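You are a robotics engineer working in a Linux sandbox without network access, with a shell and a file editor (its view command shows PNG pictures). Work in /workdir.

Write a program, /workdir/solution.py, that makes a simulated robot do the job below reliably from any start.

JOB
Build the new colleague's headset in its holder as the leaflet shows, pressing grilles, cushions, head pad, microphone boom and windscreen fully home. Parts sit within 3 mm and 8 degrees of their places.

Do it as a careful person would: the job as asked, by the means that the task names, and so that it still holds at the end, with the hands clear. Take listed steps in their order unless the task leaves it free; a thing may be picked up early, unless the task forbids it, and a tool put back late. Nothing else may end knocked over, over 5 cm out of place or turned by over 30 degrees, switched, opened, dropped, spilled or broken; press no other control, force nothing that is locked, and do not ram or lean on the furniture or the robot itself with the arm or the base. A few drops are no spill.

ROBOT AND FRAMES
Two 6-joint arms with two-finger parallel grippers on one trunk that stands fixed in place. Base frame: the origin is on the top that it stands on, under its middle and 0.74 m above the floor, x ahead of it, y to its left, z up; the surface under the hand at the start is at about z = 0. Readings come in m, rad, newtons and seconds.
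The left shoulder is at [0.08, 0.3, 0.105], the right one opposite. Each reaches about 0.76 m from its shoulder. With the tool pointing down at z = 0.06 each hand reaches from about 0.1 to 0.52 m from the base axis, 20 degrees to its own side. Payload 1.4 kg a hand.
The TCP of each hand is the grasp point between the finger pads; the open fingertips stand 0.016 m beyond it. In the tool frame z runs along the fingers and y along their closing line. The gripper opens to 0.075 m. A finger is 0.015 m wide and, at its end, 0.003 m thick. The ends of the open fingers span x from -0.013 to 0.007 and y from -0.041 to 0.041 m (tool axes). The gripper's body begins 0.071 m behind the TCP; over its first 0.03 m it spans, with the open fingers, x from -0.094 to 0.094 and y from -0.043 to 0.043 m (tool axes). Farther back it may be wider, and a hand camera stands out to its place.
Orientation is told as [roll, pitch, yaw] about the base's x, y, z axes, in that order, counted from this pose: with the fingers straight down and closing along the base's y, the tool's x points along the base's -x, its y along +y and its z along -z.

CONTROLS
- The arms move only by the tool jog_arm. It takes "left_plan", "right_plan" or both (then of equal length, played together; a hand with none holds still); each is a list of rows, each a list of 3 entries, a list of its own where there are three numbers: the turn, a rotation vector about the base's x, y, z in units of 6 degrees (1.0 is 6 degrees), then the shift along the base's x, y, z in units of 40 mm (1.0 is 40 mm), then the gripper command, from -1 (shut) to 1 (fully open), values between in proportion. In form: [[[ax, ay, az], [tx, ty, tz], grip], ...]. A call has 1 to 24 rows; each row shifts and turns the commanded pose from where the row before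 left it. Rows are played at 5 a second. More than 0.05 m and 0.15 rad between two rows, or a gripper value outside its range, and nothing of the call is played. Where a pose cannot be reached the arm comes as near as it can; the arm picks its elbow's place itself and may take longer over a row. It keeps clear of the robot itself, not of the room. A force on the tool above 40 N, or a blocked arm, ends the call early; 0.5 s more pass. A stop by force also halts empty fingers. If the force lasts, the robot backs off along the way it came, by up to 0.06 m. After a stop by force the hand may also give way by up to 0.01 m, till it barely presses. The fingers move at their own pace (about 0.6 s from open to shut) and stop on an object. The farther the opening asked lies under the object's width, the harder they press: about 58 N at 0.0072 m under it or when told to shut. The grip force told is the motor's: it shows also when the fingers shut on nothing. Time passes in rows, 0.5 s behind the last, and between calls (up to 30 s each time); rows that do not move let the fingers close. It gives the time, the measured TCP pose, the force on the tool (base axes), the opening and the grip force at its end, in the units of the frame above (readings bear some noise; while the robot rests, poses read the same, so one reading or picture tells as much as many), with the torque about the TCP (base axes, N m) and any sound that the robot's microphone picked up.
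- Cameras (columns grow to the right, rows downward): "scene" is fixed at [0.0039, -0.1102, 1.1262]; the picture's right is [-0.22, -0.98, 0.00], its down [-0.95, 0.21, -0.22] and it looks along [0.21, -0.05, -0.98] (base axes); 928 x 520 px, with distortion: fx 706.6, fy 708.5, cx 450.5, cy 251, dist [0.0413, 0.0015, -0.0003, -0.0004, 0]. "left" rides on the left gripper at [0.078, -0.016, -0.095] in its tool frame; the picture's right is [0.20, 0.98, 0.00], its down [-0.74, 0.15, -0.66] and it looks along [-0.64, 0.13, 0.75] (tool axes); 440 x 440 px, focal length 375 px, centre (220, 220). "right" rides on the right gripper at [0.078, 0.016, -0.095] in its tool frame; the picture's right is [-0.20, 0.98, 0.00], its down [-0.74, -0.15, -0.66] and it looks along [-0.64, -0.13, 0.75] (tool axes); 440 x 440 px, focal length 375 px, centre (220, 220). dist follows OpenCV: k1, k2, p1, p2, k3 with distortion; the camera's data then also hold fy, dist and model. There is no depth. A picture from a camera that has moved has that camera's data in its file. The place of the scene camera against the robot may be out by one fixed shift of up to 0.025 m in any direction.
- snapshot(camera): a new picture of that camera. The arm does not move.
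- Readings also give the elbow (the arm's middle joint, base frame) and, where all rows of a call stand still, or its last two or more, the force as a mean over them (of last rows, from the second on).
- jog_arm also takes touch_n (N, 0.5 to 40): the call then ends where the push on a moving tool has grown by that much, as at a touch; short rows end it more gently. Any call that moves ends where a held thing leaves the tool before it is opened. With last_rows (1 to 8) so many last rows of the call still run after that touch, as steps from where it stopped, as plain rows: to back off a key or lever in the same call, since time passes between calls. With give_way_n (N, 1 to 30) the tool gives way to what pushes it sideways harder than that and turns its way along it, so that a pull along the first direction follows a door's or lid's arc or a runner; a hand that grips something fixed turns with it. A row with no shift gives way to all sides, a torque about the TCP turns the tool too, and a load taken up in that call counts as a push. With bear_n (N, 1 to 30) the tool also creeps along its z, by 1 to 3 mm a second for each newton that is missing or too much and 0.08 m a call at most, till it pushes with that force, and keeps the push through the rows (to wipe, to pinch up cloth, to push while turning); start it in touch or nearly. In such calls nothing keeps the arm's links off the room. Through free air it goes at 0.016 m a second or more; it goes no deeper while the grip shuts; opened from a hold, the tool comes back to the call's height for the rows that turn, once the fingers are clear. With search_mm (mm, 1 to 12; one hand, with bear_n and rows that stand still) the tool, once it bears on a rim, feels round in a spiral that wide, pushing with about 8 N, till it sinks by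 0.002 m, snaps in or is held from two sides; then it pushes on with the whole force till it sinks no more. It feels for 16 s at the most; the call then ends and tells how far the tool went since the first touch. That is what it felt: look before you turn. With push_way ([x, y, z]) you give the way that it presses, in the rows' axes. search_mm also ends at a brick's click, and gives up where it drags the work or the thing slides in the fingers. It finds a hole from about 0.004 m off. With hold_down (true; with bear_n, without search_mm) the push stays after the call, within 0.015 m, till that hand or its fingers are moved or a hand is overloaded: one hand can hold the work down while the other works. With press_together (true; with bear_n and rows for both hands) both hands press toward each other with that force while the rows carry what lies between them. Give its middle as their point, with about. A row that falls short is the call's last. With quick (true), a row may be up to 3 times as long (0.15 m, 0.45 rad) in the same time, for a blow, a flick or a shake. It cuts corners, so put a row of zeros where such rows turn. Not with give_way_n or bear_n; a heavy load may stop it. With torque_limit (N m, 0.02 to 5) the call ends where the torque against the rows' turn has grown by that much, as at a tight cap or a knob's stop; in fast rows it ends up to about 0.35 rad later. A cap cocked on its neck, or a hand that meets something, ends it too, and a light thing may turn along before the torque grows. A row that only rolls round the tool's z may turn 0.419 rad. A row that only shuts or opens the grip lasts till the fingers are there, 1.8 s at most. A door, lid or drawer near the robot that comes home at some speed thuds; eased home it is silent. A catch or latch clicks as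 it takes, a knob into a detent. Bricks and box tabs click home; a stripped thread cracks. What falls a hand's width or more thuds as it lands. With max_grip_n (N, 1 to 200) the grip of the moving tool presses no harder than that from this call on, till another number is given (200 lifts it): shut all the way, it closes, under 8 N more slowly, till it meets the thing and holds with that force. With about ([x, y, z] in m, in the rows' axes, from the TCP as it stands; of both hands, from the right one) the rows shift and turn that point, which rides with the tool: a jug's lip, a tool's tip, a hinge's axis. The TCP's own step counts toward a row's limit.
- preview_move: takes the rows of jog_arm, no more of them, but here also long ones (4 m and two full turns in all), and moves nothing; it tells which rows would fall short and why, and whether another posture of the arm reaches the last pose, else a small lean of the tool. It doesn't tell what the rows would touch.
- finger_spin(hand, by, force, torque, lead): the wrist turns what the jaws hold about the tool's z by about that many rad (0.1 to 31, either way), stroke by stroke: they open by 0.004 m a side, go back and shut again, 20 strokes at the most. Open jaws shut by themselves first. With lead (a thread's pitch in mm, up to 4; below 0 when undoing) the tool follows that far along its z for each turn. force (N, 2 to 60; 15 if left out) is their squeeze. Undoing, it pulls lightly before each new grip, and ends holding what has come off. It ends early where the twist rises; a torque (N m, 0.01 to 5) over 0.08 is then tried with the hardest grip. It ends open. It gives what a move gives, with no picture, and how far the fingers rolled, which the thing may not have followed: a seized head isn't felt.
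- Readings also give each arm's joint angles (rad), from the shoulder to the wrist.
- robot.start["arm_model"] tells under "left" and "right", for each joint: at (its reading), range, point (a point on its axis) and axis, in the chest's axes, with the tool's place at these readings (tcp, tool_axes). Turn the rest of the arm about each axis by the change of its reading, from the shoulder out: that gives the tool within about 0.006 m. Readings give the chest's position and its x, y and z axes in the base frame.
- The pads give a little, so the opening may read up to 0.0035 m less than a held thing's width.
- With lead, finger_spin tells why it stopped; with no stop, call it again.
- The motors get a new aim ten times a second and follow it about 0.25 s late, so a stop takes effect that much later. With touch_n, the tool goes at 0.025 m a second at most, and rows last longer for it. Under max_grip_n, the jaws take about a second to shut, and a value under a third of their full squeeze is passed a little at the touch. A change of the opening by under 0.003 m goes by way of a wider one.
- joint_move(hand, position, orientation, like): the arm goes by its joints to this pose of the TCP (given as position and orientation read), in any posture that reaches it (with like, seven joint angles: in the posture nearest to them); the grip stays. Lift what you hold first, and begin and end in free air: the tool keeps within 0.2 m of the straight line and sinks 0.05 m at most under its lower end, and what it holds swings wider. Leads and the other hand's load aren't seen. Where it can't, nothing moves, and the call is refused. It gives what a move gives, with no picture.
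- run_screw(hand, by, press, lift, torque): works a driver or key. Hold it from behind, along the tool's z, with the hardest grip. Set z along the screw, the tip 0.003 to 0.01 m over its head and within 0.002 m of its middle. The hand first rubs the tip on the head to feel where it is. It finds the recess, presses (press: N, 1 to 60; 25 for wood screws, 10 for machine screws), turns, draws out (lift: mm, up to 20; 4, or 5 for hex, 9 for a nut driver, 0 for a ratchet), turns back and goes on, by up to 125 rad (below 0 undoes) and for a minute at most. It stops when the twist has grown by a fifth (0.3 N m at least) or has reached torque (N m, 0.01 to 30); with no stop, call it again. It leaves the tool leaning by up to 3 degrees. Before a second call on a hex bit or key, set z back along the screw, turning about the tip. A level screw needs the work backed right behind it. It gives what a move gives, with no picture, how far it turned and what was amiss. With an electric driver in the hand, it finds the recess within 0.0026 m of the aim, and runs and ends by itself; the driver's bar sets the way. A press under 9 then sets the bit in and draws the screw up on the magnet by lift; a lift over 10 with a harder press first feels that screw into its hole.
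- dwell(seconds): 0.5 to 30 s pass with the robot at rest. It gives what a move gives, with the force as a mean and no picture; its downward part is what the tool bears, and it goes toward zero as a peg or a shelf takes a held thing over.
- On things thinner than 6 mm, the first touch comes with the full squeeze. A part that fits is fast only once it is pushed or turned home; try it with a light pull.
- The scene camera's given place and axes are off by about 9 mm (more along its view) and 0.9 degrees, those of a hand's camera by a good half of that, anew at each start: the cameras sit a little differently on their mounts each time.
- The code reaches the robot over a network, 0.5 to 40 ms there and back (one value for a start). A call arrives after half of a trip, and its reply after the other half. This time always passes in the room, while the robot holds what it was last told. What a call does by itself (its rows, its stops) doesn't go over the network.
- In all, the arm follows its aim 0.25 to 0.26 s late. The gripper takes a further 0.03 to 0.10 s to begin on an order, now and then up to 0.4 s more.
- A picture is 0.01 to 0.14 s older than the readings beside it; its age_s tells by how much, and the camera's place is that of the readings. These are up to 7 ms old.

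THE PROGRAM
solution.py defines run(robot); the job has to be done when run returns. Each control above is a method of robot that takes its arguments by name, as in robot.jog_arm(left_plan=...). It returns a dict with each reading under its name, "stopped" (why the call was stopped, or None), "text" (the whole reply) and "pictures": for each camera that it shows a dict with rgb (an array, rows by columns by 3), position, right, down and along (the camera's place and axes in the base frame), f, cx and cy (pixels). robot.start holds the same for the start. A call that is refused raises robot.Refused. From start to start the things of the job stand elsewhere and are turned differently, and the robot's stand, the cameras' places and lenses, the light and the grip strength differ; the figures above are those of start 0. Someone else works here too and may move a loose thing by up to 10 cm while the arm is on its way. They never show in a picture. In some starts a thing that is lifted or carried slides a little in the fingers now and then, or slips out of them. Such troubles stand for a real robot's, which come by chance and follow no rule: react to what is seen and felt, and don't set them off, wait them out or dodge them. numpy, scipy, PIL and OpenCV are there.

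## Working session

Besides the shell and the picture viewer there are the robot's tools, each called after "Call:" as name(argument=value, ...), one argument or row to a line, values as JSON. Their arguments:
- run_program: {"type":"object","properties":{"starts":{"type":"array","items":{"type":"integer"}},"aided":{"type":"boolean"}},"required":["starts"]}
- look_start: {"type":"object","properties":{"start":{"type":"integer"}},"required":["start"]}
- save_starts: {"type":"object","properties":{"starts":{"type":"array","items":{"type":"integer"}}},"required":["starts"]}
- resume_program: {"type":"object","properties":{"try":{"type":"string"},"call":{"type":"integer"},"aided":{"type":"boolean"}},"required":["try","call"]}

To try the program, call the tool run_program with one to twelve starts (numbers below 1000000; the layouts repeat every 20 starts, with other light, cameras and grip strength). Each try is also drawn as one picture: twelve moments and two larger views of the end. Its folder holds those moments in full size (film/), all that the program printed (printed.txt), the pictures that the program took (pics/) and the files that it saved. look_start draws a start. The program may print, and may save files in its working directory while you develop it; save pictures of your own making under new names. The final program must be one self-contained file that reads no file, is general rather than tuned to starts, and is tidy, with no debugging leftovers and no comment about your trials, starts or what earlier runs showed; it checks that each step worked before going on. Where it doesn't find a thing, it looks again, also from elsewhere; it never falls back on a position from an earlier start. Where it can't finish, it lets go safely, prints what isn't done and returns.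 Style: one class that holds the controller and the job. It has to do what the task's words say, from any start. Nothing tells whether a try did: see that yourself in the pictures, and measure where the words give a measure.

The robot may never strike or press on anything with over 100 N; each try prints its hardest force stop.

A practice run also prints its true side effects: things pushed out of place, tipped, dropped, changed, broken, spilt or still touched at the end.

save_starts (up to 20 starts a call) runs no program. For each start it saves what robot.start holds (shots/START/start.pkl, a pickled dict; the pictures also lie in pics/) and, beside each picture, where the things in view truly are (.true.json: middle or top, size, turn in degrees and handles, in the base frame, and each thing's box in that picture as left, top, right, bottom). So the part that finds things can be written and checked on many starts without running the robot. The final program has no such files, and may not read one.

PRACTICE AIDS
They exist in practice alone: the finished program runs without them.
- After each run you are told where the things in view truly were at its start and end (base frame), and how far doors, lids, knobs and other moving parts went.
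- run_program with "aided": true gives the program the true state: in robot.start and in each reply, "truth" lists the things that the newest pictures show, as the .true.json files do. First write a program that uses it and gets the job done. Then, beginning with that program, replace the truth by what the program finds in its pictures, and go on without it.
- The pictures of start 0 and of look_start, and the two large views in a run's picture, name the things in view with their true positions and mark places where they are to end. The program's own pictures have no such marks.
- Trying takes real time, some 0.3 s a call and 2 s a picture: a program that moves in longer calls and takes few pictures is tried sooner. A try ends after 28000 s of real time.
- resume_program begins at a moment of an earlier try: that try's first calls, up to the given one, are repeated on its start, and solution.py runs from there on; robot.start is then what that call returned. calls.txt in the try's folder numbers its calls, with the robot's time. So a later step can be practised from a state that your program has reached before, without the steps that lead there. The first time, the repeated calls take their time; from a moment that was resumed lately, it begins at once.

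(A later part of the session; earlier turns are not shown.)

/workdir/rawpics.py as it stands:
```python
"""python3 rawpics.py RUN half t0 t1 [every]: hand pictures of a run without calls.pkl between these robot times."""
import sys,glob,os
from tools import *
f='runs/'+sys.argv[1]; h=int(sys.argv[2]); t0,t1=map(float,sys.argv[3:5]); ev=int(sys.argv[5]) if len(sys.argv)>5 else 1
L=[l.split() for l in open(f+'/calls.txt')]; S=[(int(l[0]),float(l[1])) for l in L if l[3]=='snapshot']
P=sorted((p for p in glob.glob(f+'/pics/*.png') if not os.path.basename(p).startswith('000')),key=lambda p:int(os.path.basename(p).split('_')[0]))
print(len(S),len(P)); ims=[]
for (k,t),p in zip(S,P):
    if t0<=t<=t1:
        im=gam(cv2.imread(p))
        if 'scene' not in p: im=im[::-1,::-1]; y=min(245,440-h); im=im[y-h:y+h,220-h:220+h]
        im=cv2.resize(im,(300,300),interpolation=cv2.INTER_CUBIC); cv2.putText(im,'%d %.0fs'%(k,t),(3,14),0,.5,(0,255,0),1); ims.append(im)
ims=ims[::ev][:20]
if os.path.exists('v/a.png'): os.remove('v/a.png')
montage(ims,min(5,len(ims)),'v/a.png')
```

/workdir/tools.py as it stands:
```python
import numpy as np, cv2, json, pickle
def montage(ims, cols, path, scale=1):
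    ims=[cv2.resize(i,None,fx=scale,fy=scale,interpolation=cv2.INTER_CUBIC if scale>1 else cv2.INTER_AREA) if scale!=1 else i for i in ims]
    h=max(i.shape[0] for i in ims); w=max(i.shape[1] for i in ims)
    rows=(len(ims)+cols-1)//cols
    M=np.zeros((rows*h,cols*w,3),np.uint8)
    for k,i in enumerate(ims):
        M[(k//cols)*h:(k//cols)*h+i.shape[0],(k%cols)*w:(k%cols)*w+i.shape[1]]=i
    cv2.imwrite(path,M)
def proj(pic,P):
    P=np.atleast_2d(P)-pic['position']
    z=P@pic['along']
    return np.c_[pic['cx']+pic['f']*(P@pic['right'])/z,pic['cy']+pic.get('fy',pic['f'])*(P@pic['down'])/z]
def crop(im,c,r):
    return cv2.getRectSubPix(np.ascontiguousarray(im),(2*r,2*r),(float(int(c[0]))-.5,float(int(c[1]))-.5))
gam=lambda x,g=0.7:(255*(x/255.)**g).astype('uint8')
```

View /workdir/v/s128.png

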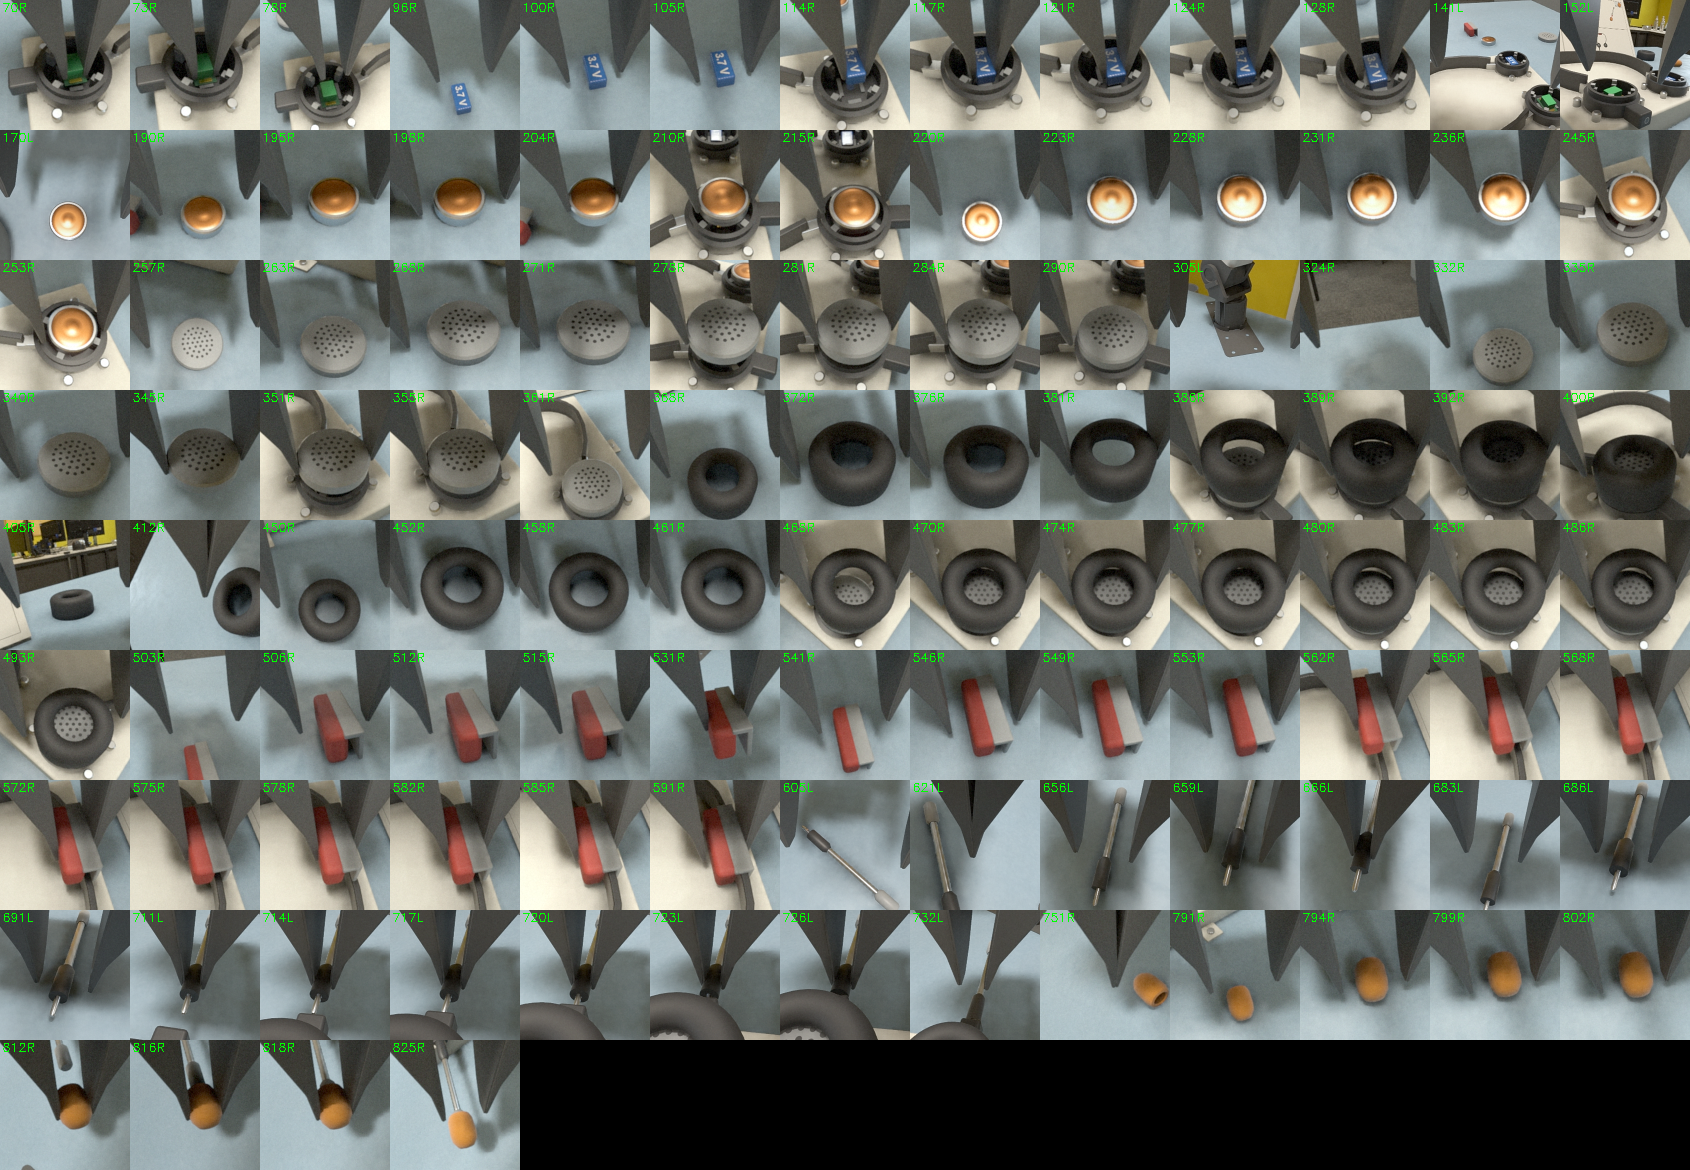

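View /workdir/v/s129.png

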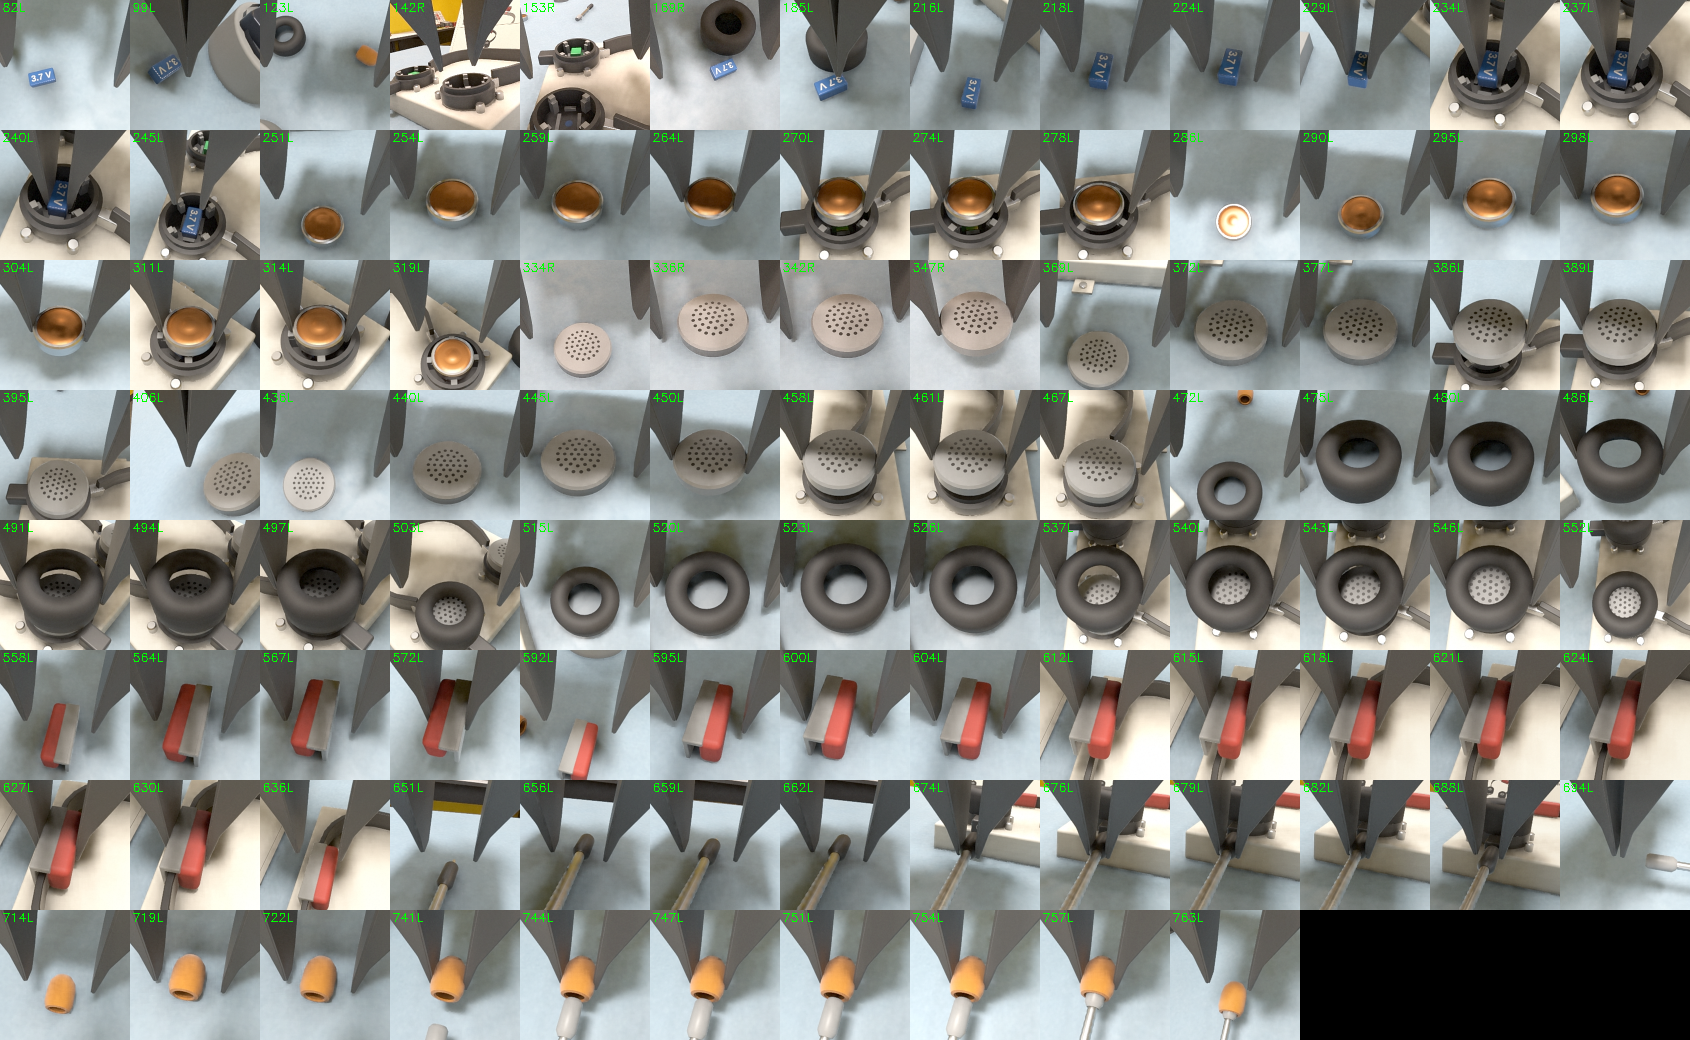

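View /workdir/v/s130.png

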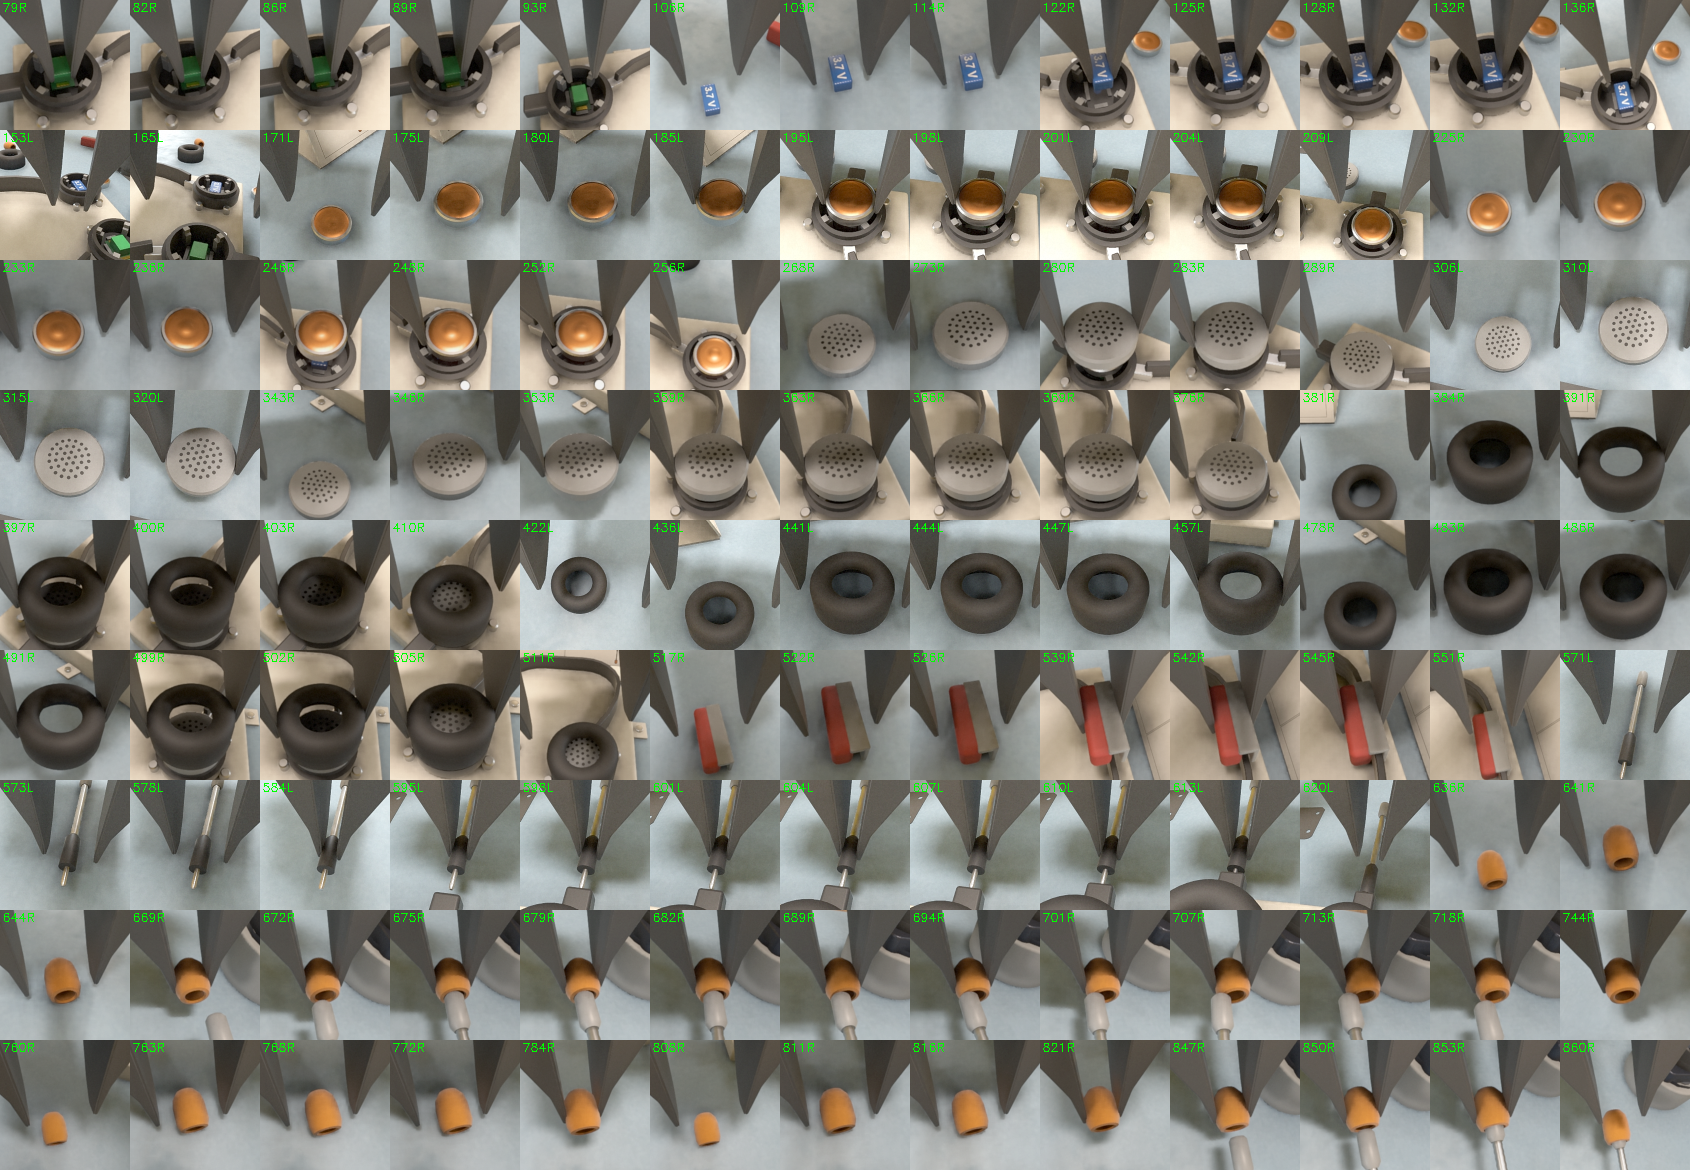

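View /workdir/v/s131.png

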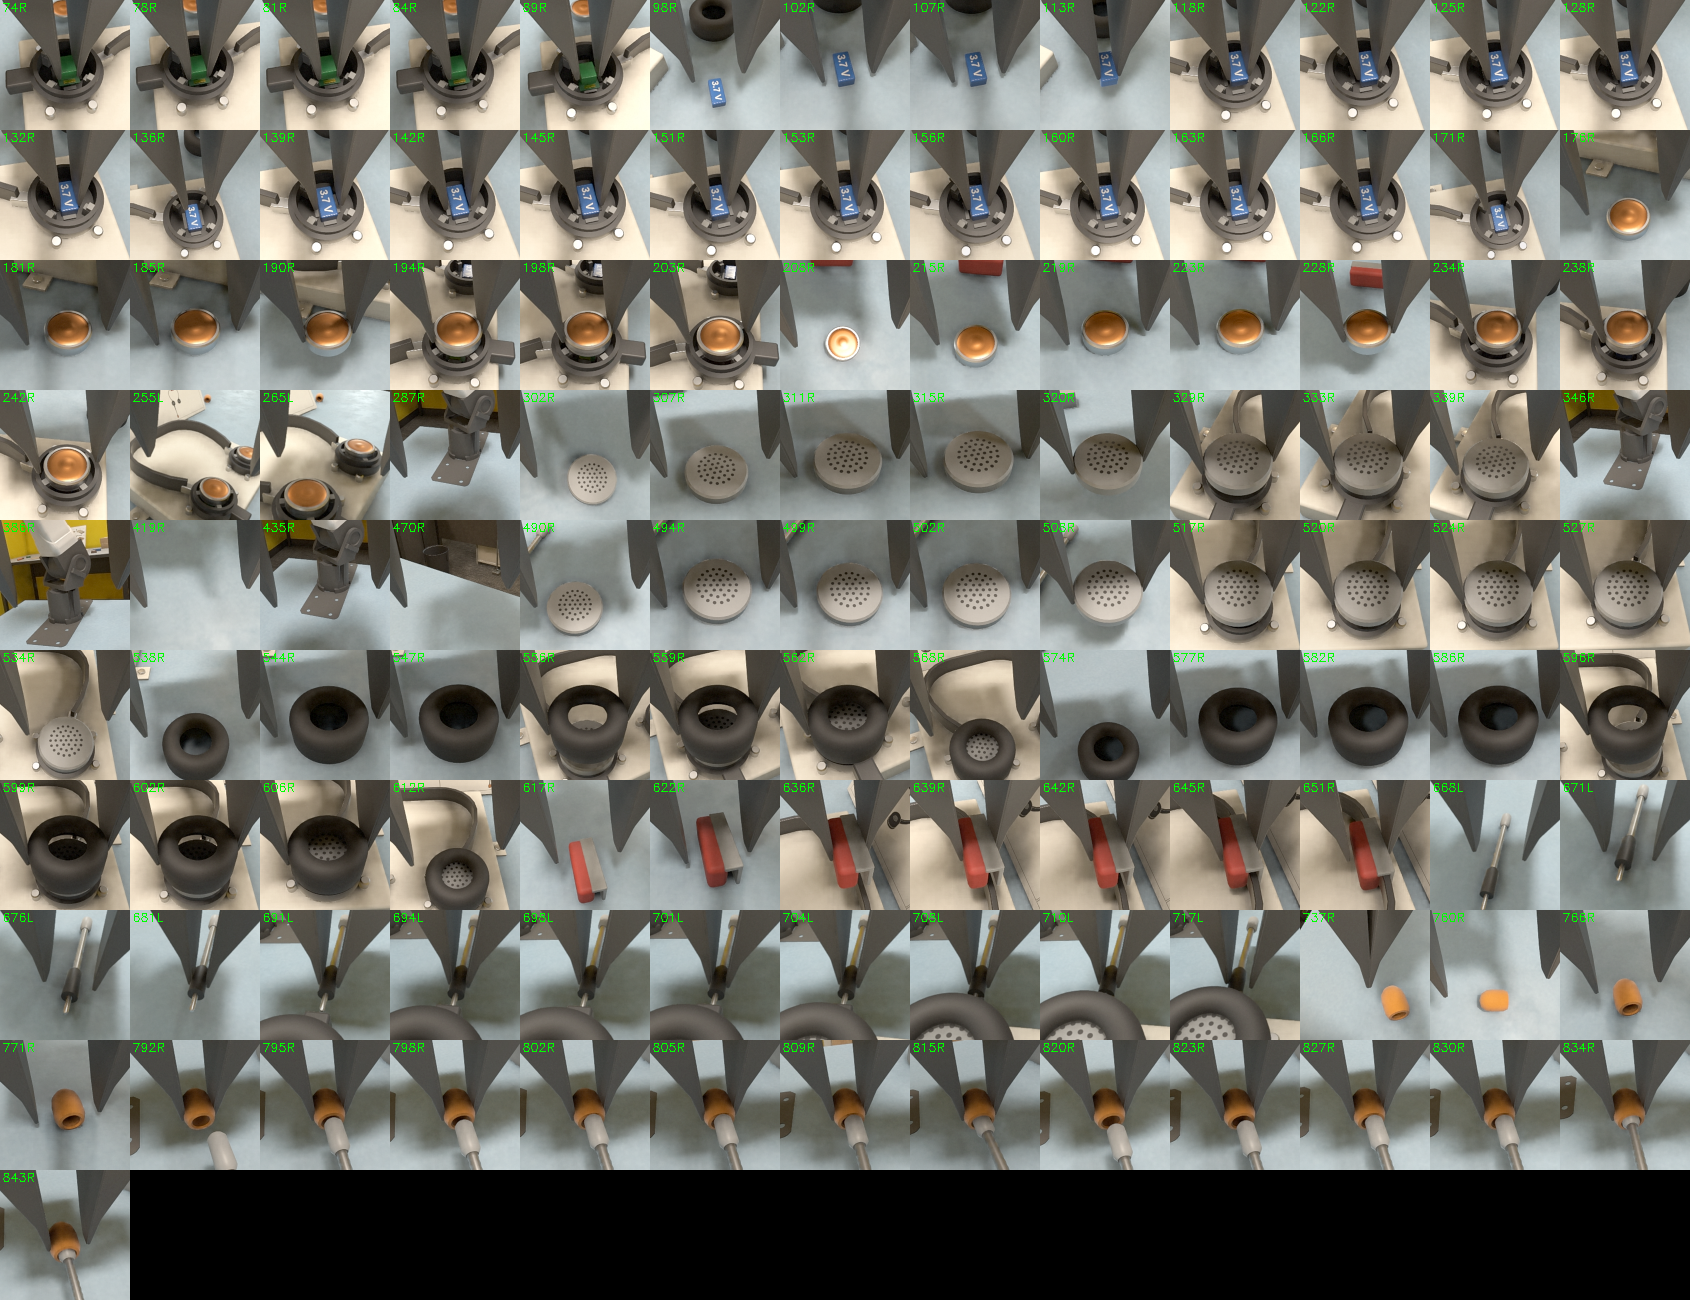

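View /workdir/v/s132.png

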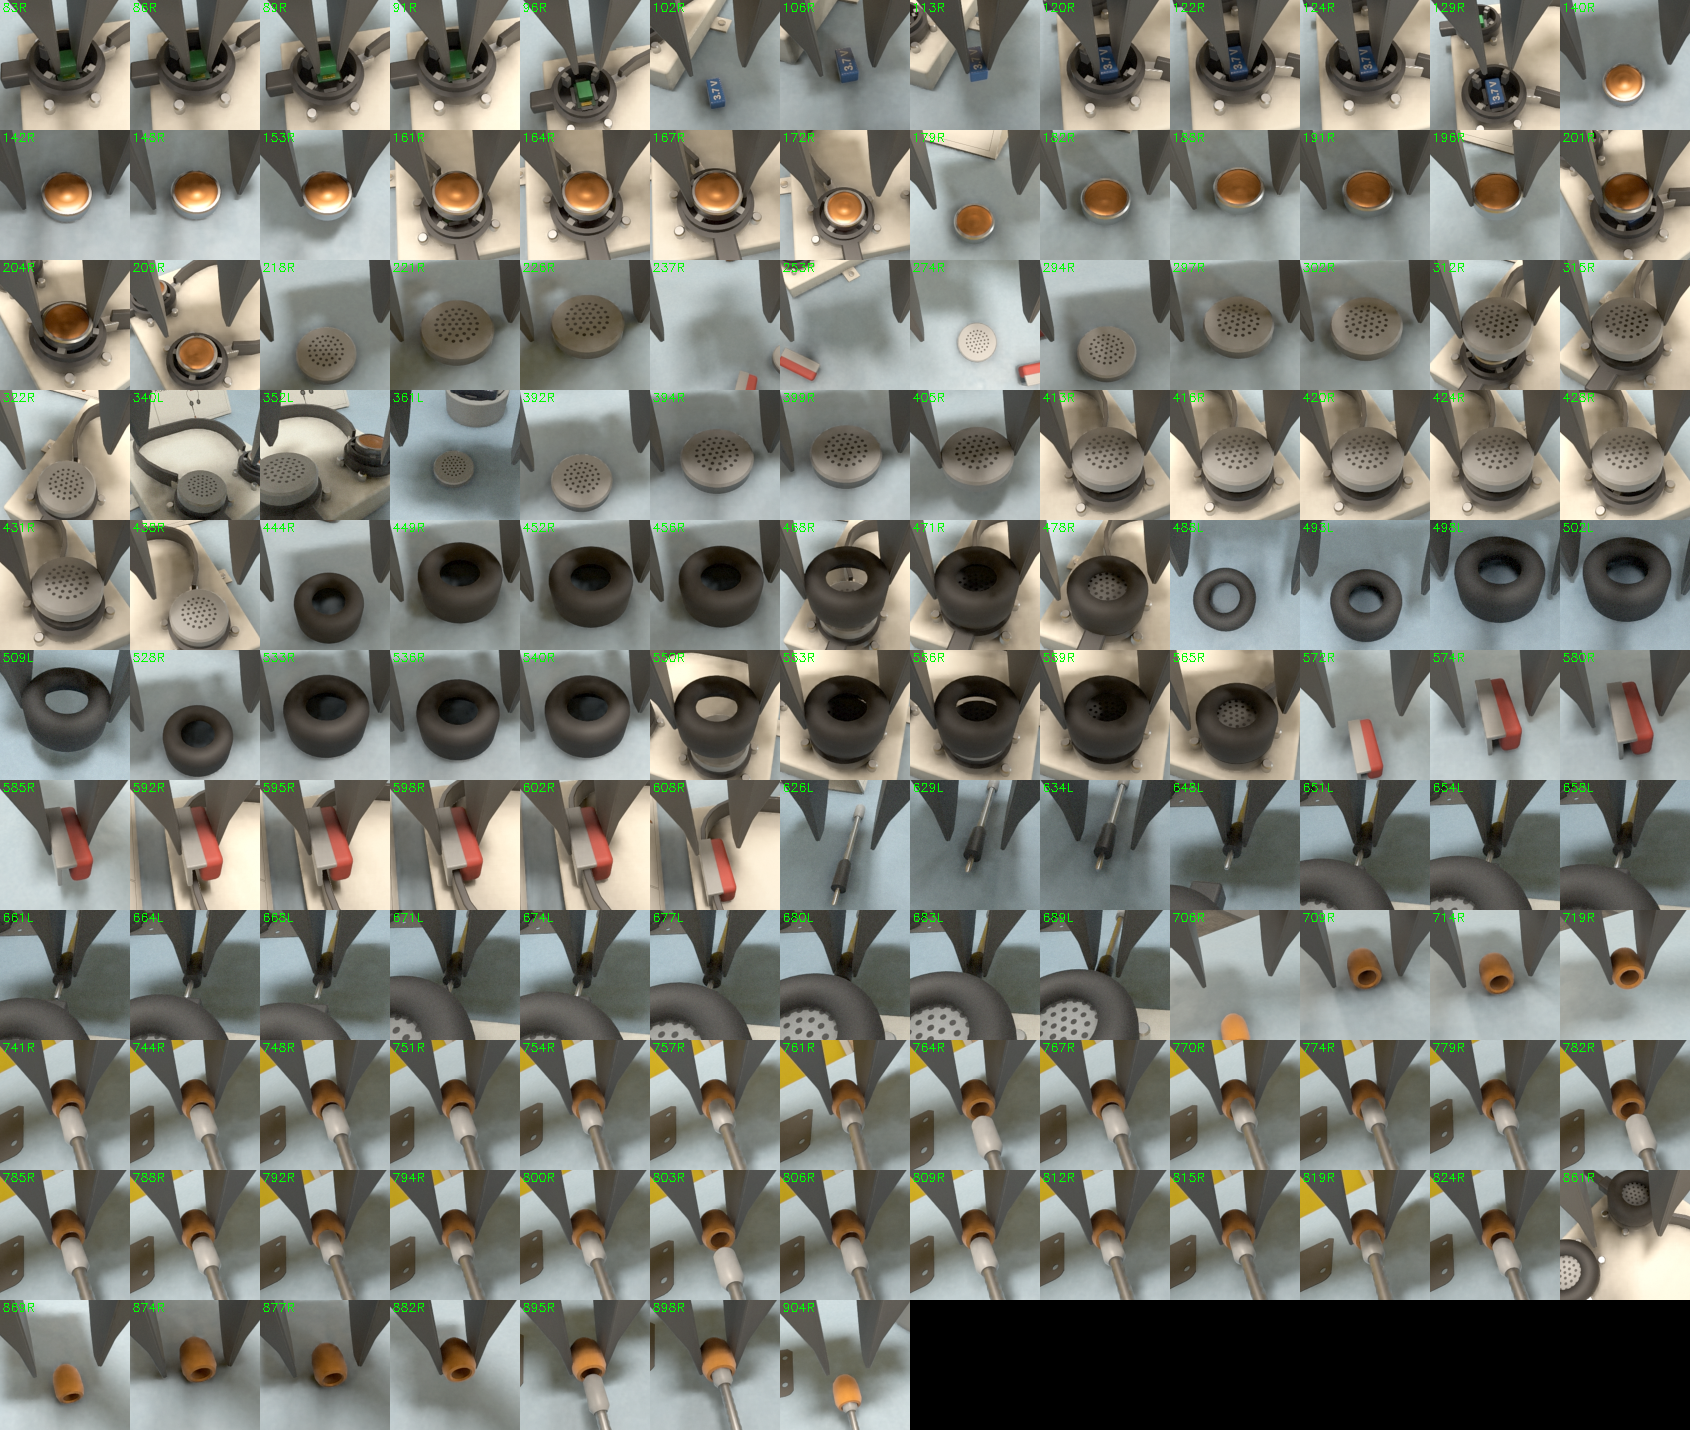

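View /workdir/v/s133.png

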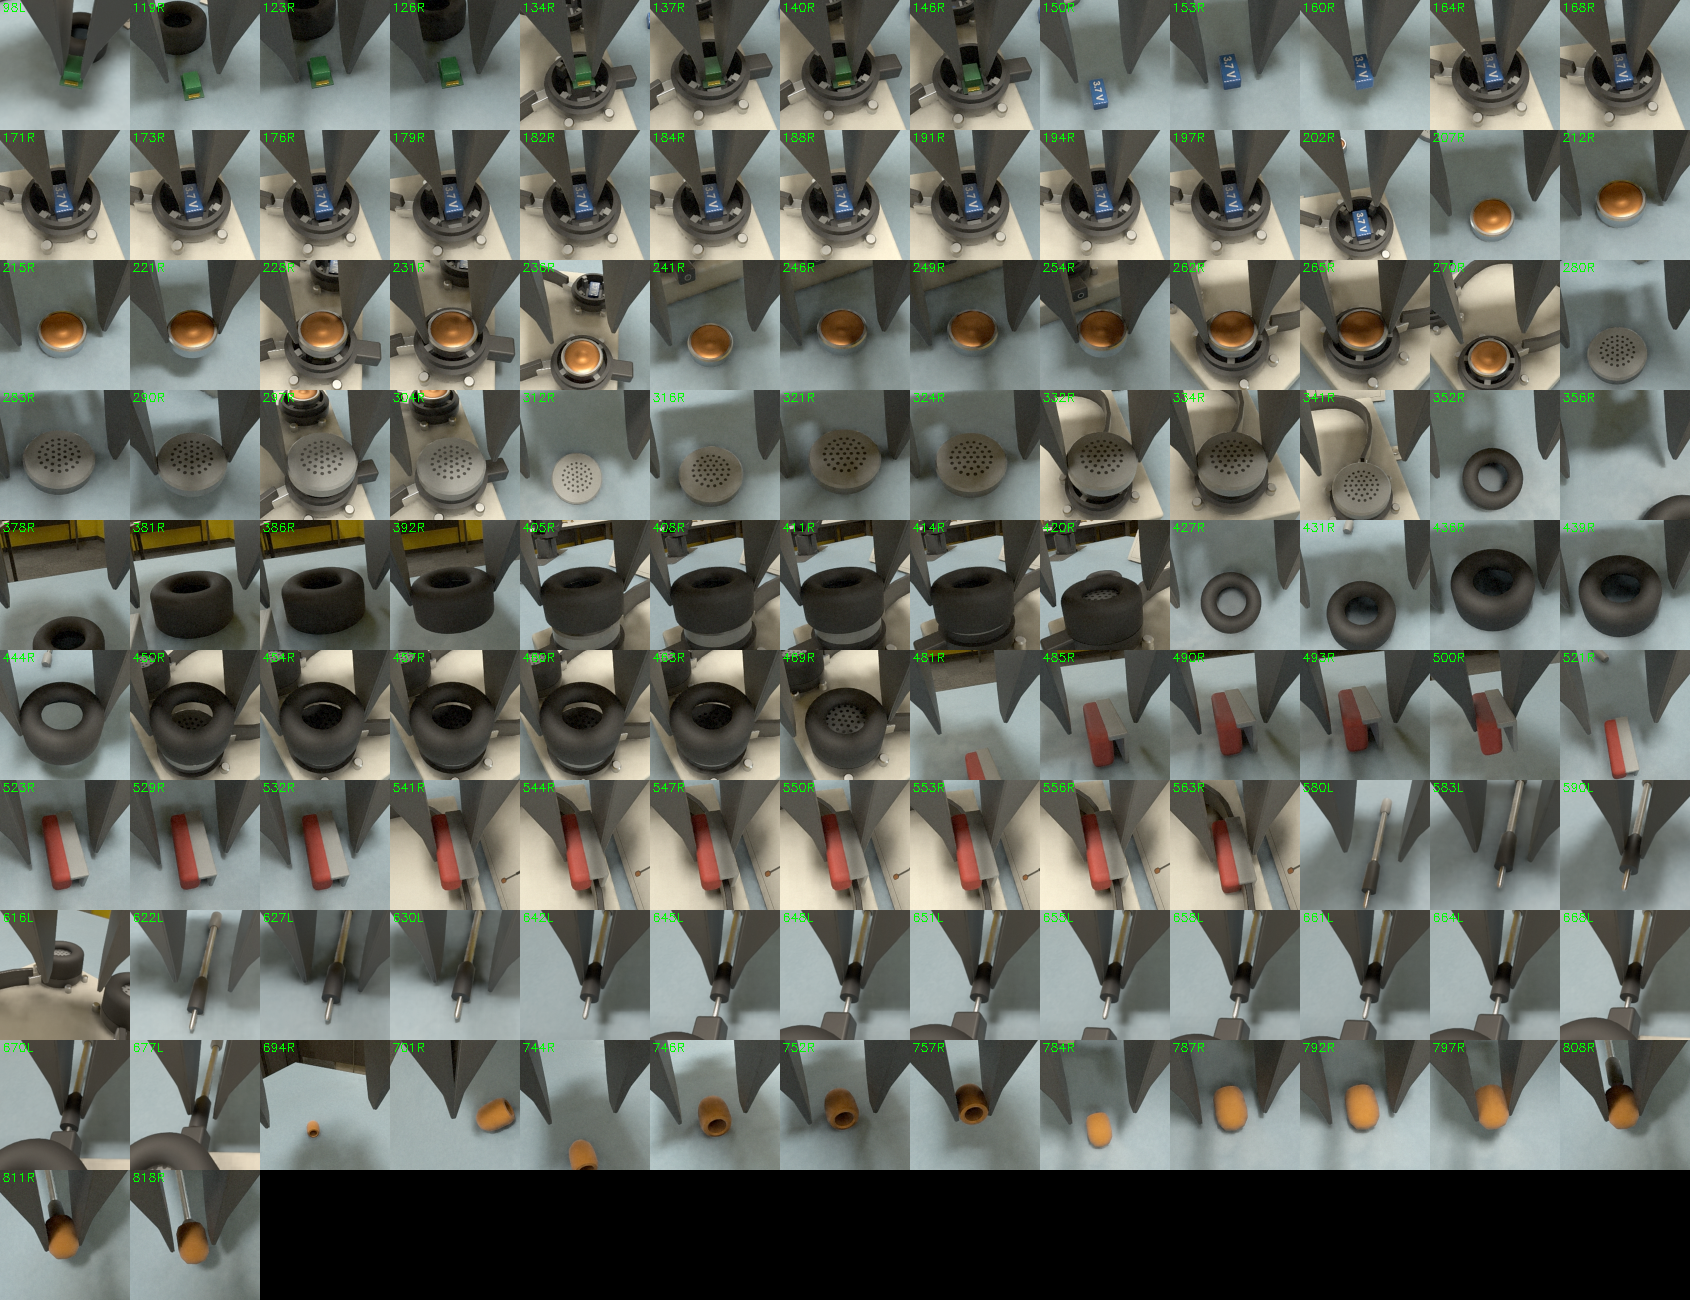

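View /workdir/v/s134.png

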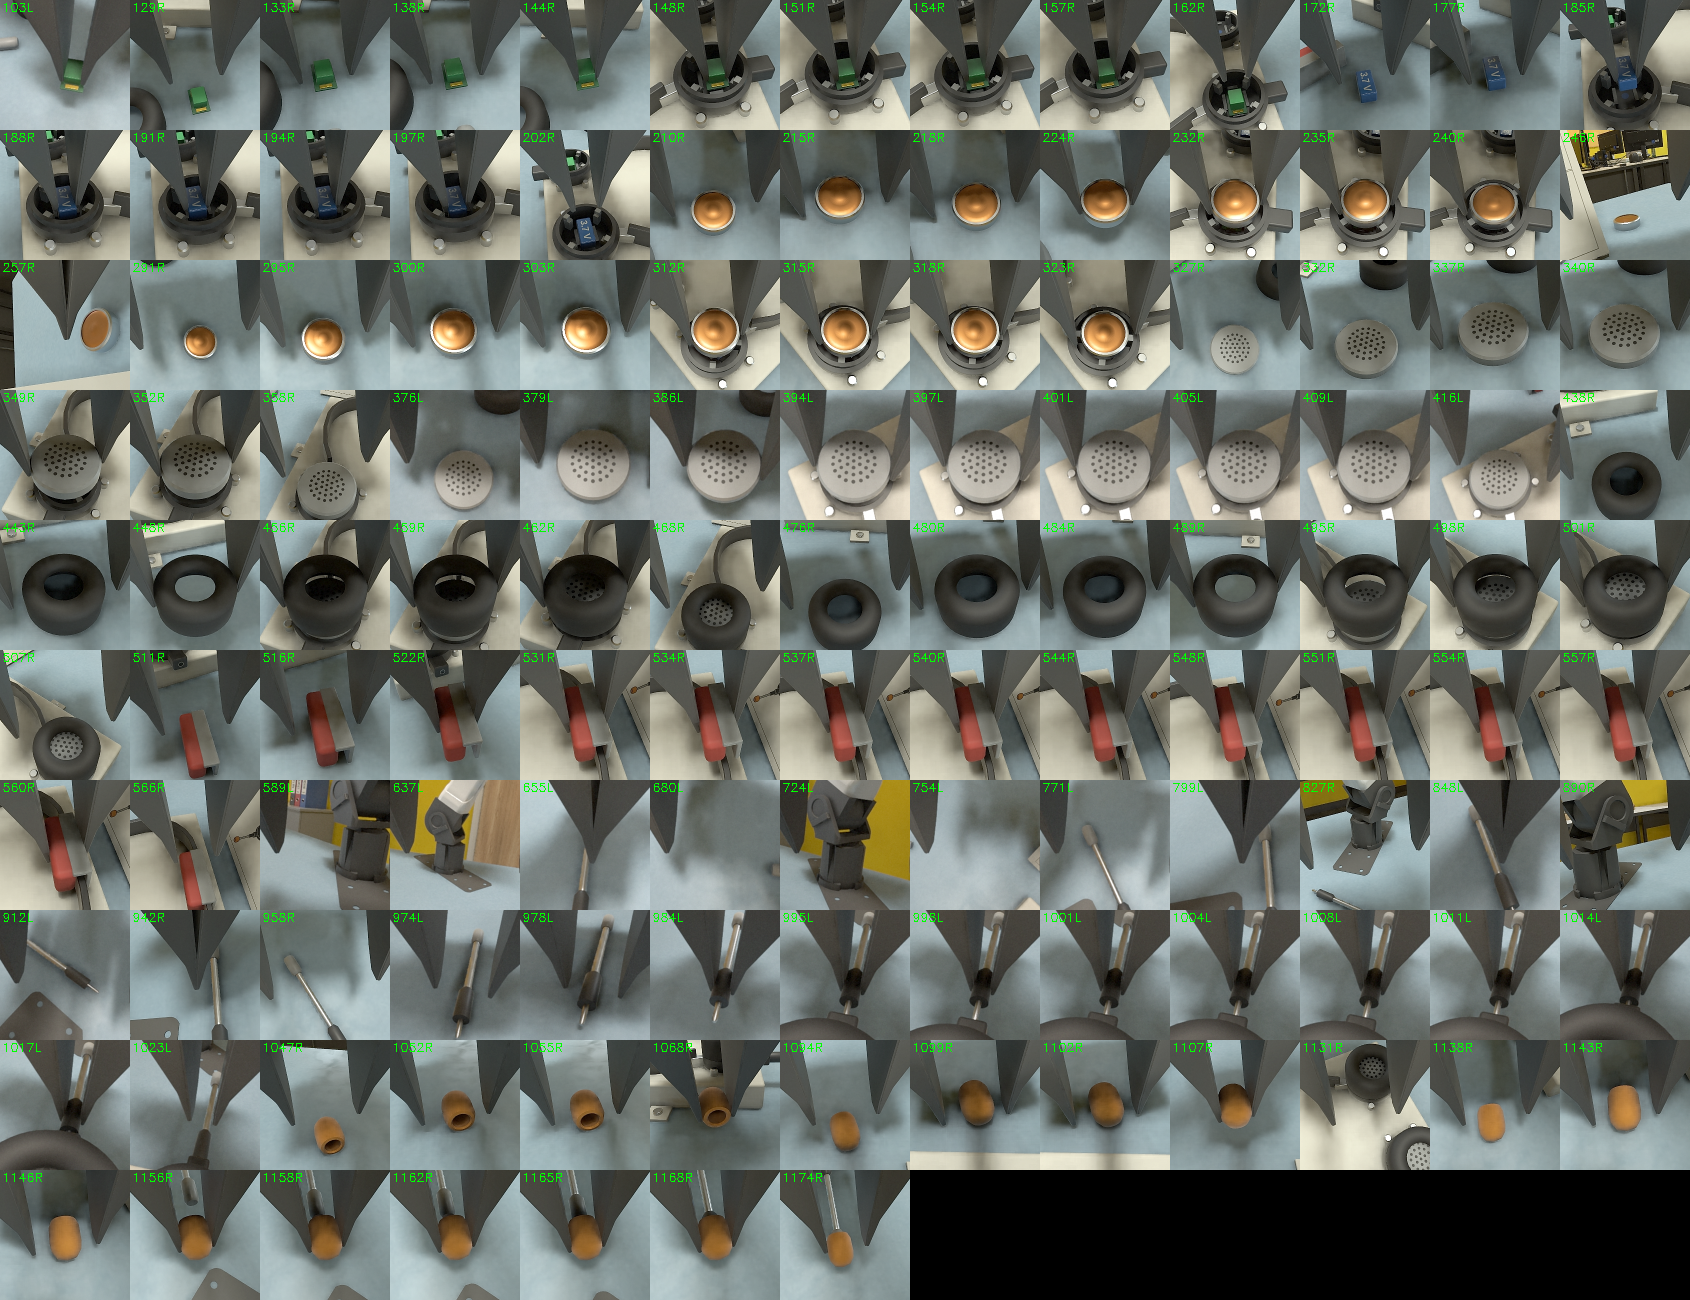

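View /workdir/v/s135.png

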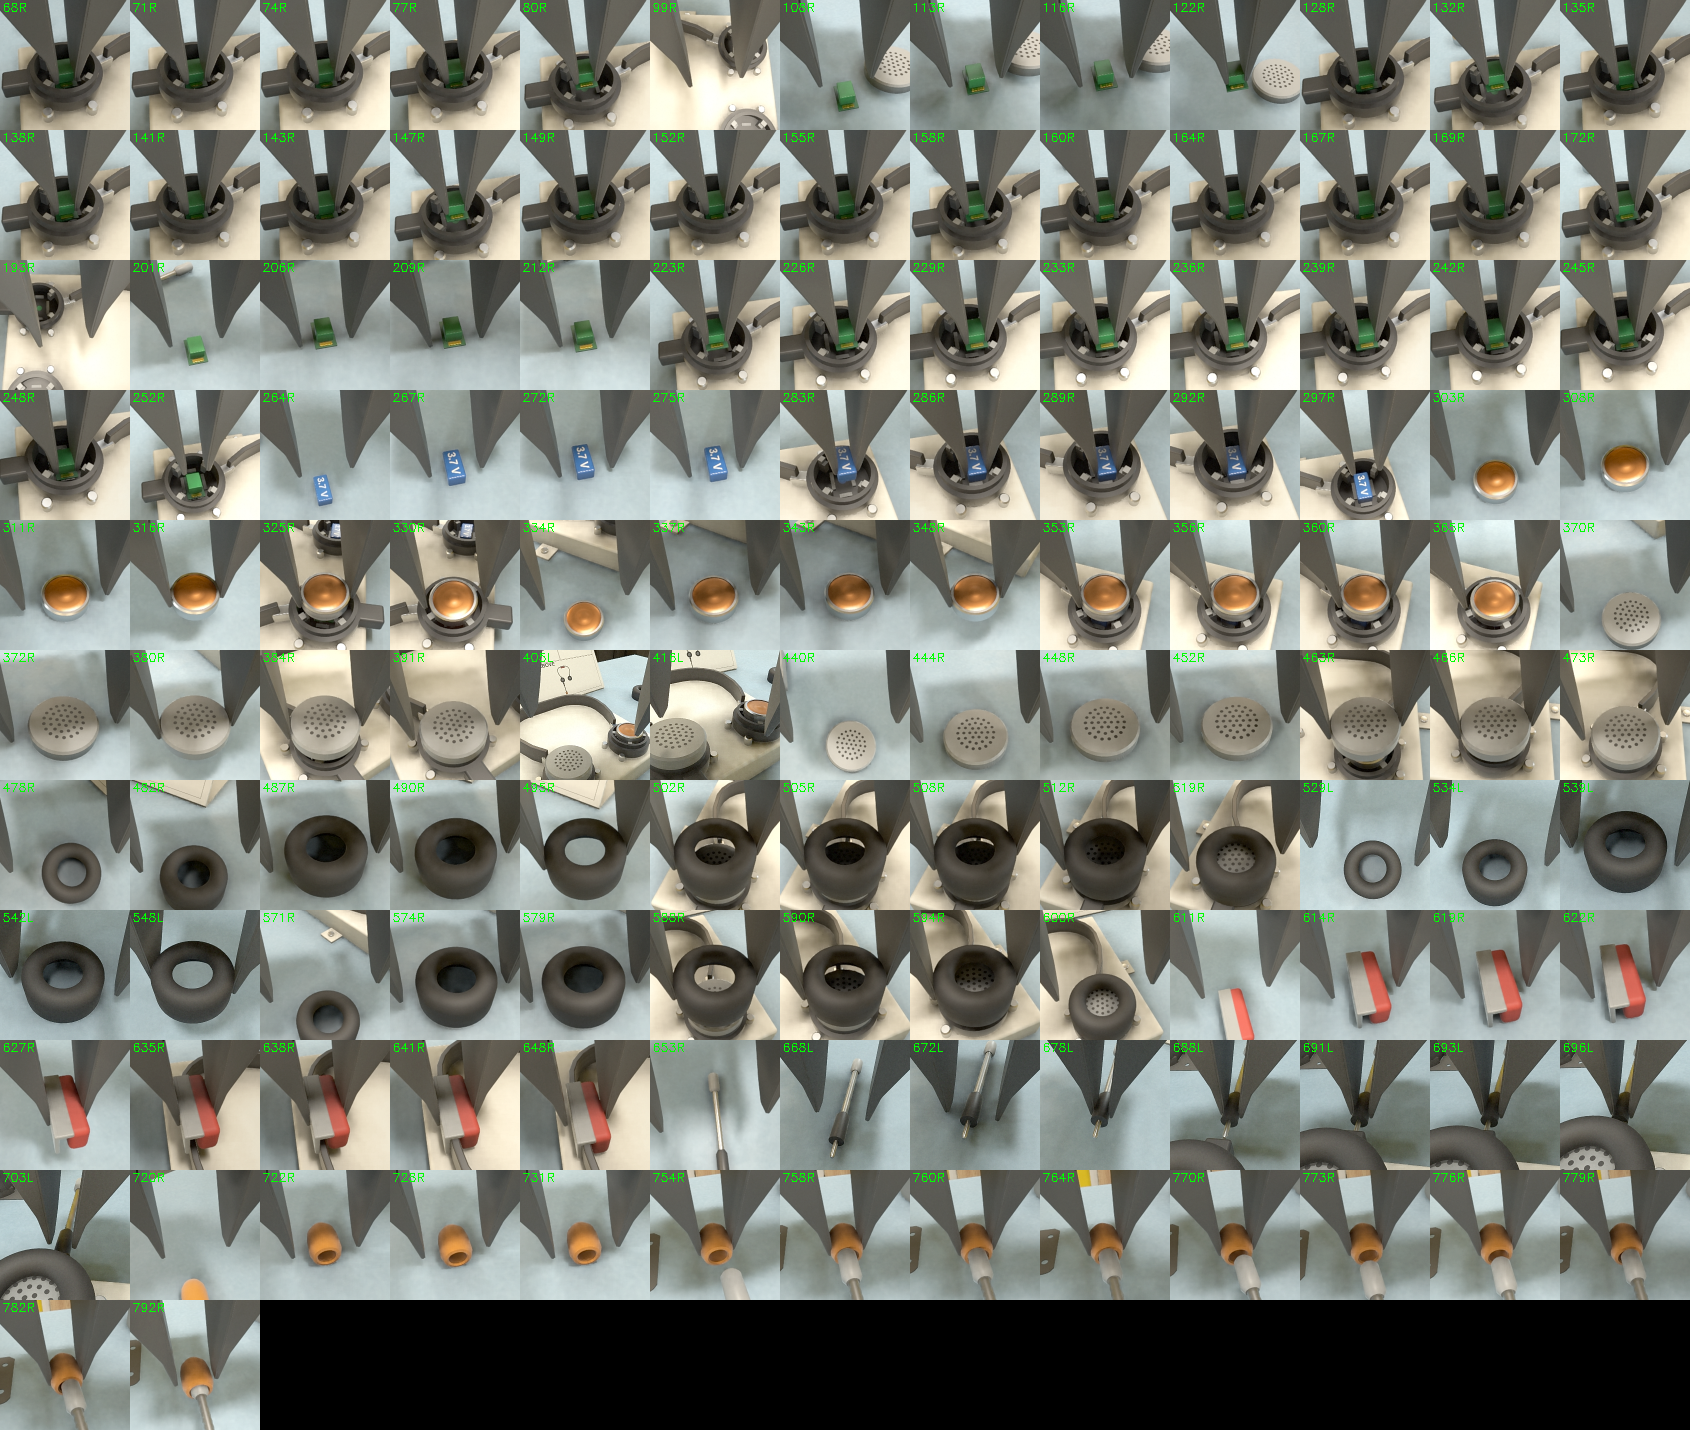

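```bash
cd /workdir && python3 rawpics.py 057_start132 220 220 296; awk '$2>220 && $2<260' runs/057_start132/calls.txt
```

```text
290 290
199 221.0 s jog_arm
200 221.1 s snapshot
201 222.6 s jog_arm
202 223.8 s jog_arm
203 224.7 s jog_arm
204 224.7 s snapshot
205 226.3 s jog_arm
206 226.3 s snapshot
207 228.7 s jog_arm
208 230.2 s jog_arm
209 230.2 s snapshot
210 230.3 s preview_move
211 233.9 s jog_arm
212 235.4 s jog_arm
213 235.4 s preview_move
214 237.0 s jog_arm
215 237.0 s snapshot
216 237.9 s preview_move
217 242.6 s jog_arm
218 242.6 s snapshot
219 243.6 s preview_move
220 249.1 s jog_arm
221 252.8 s jog_arm
222 252.8 s snapshot
```

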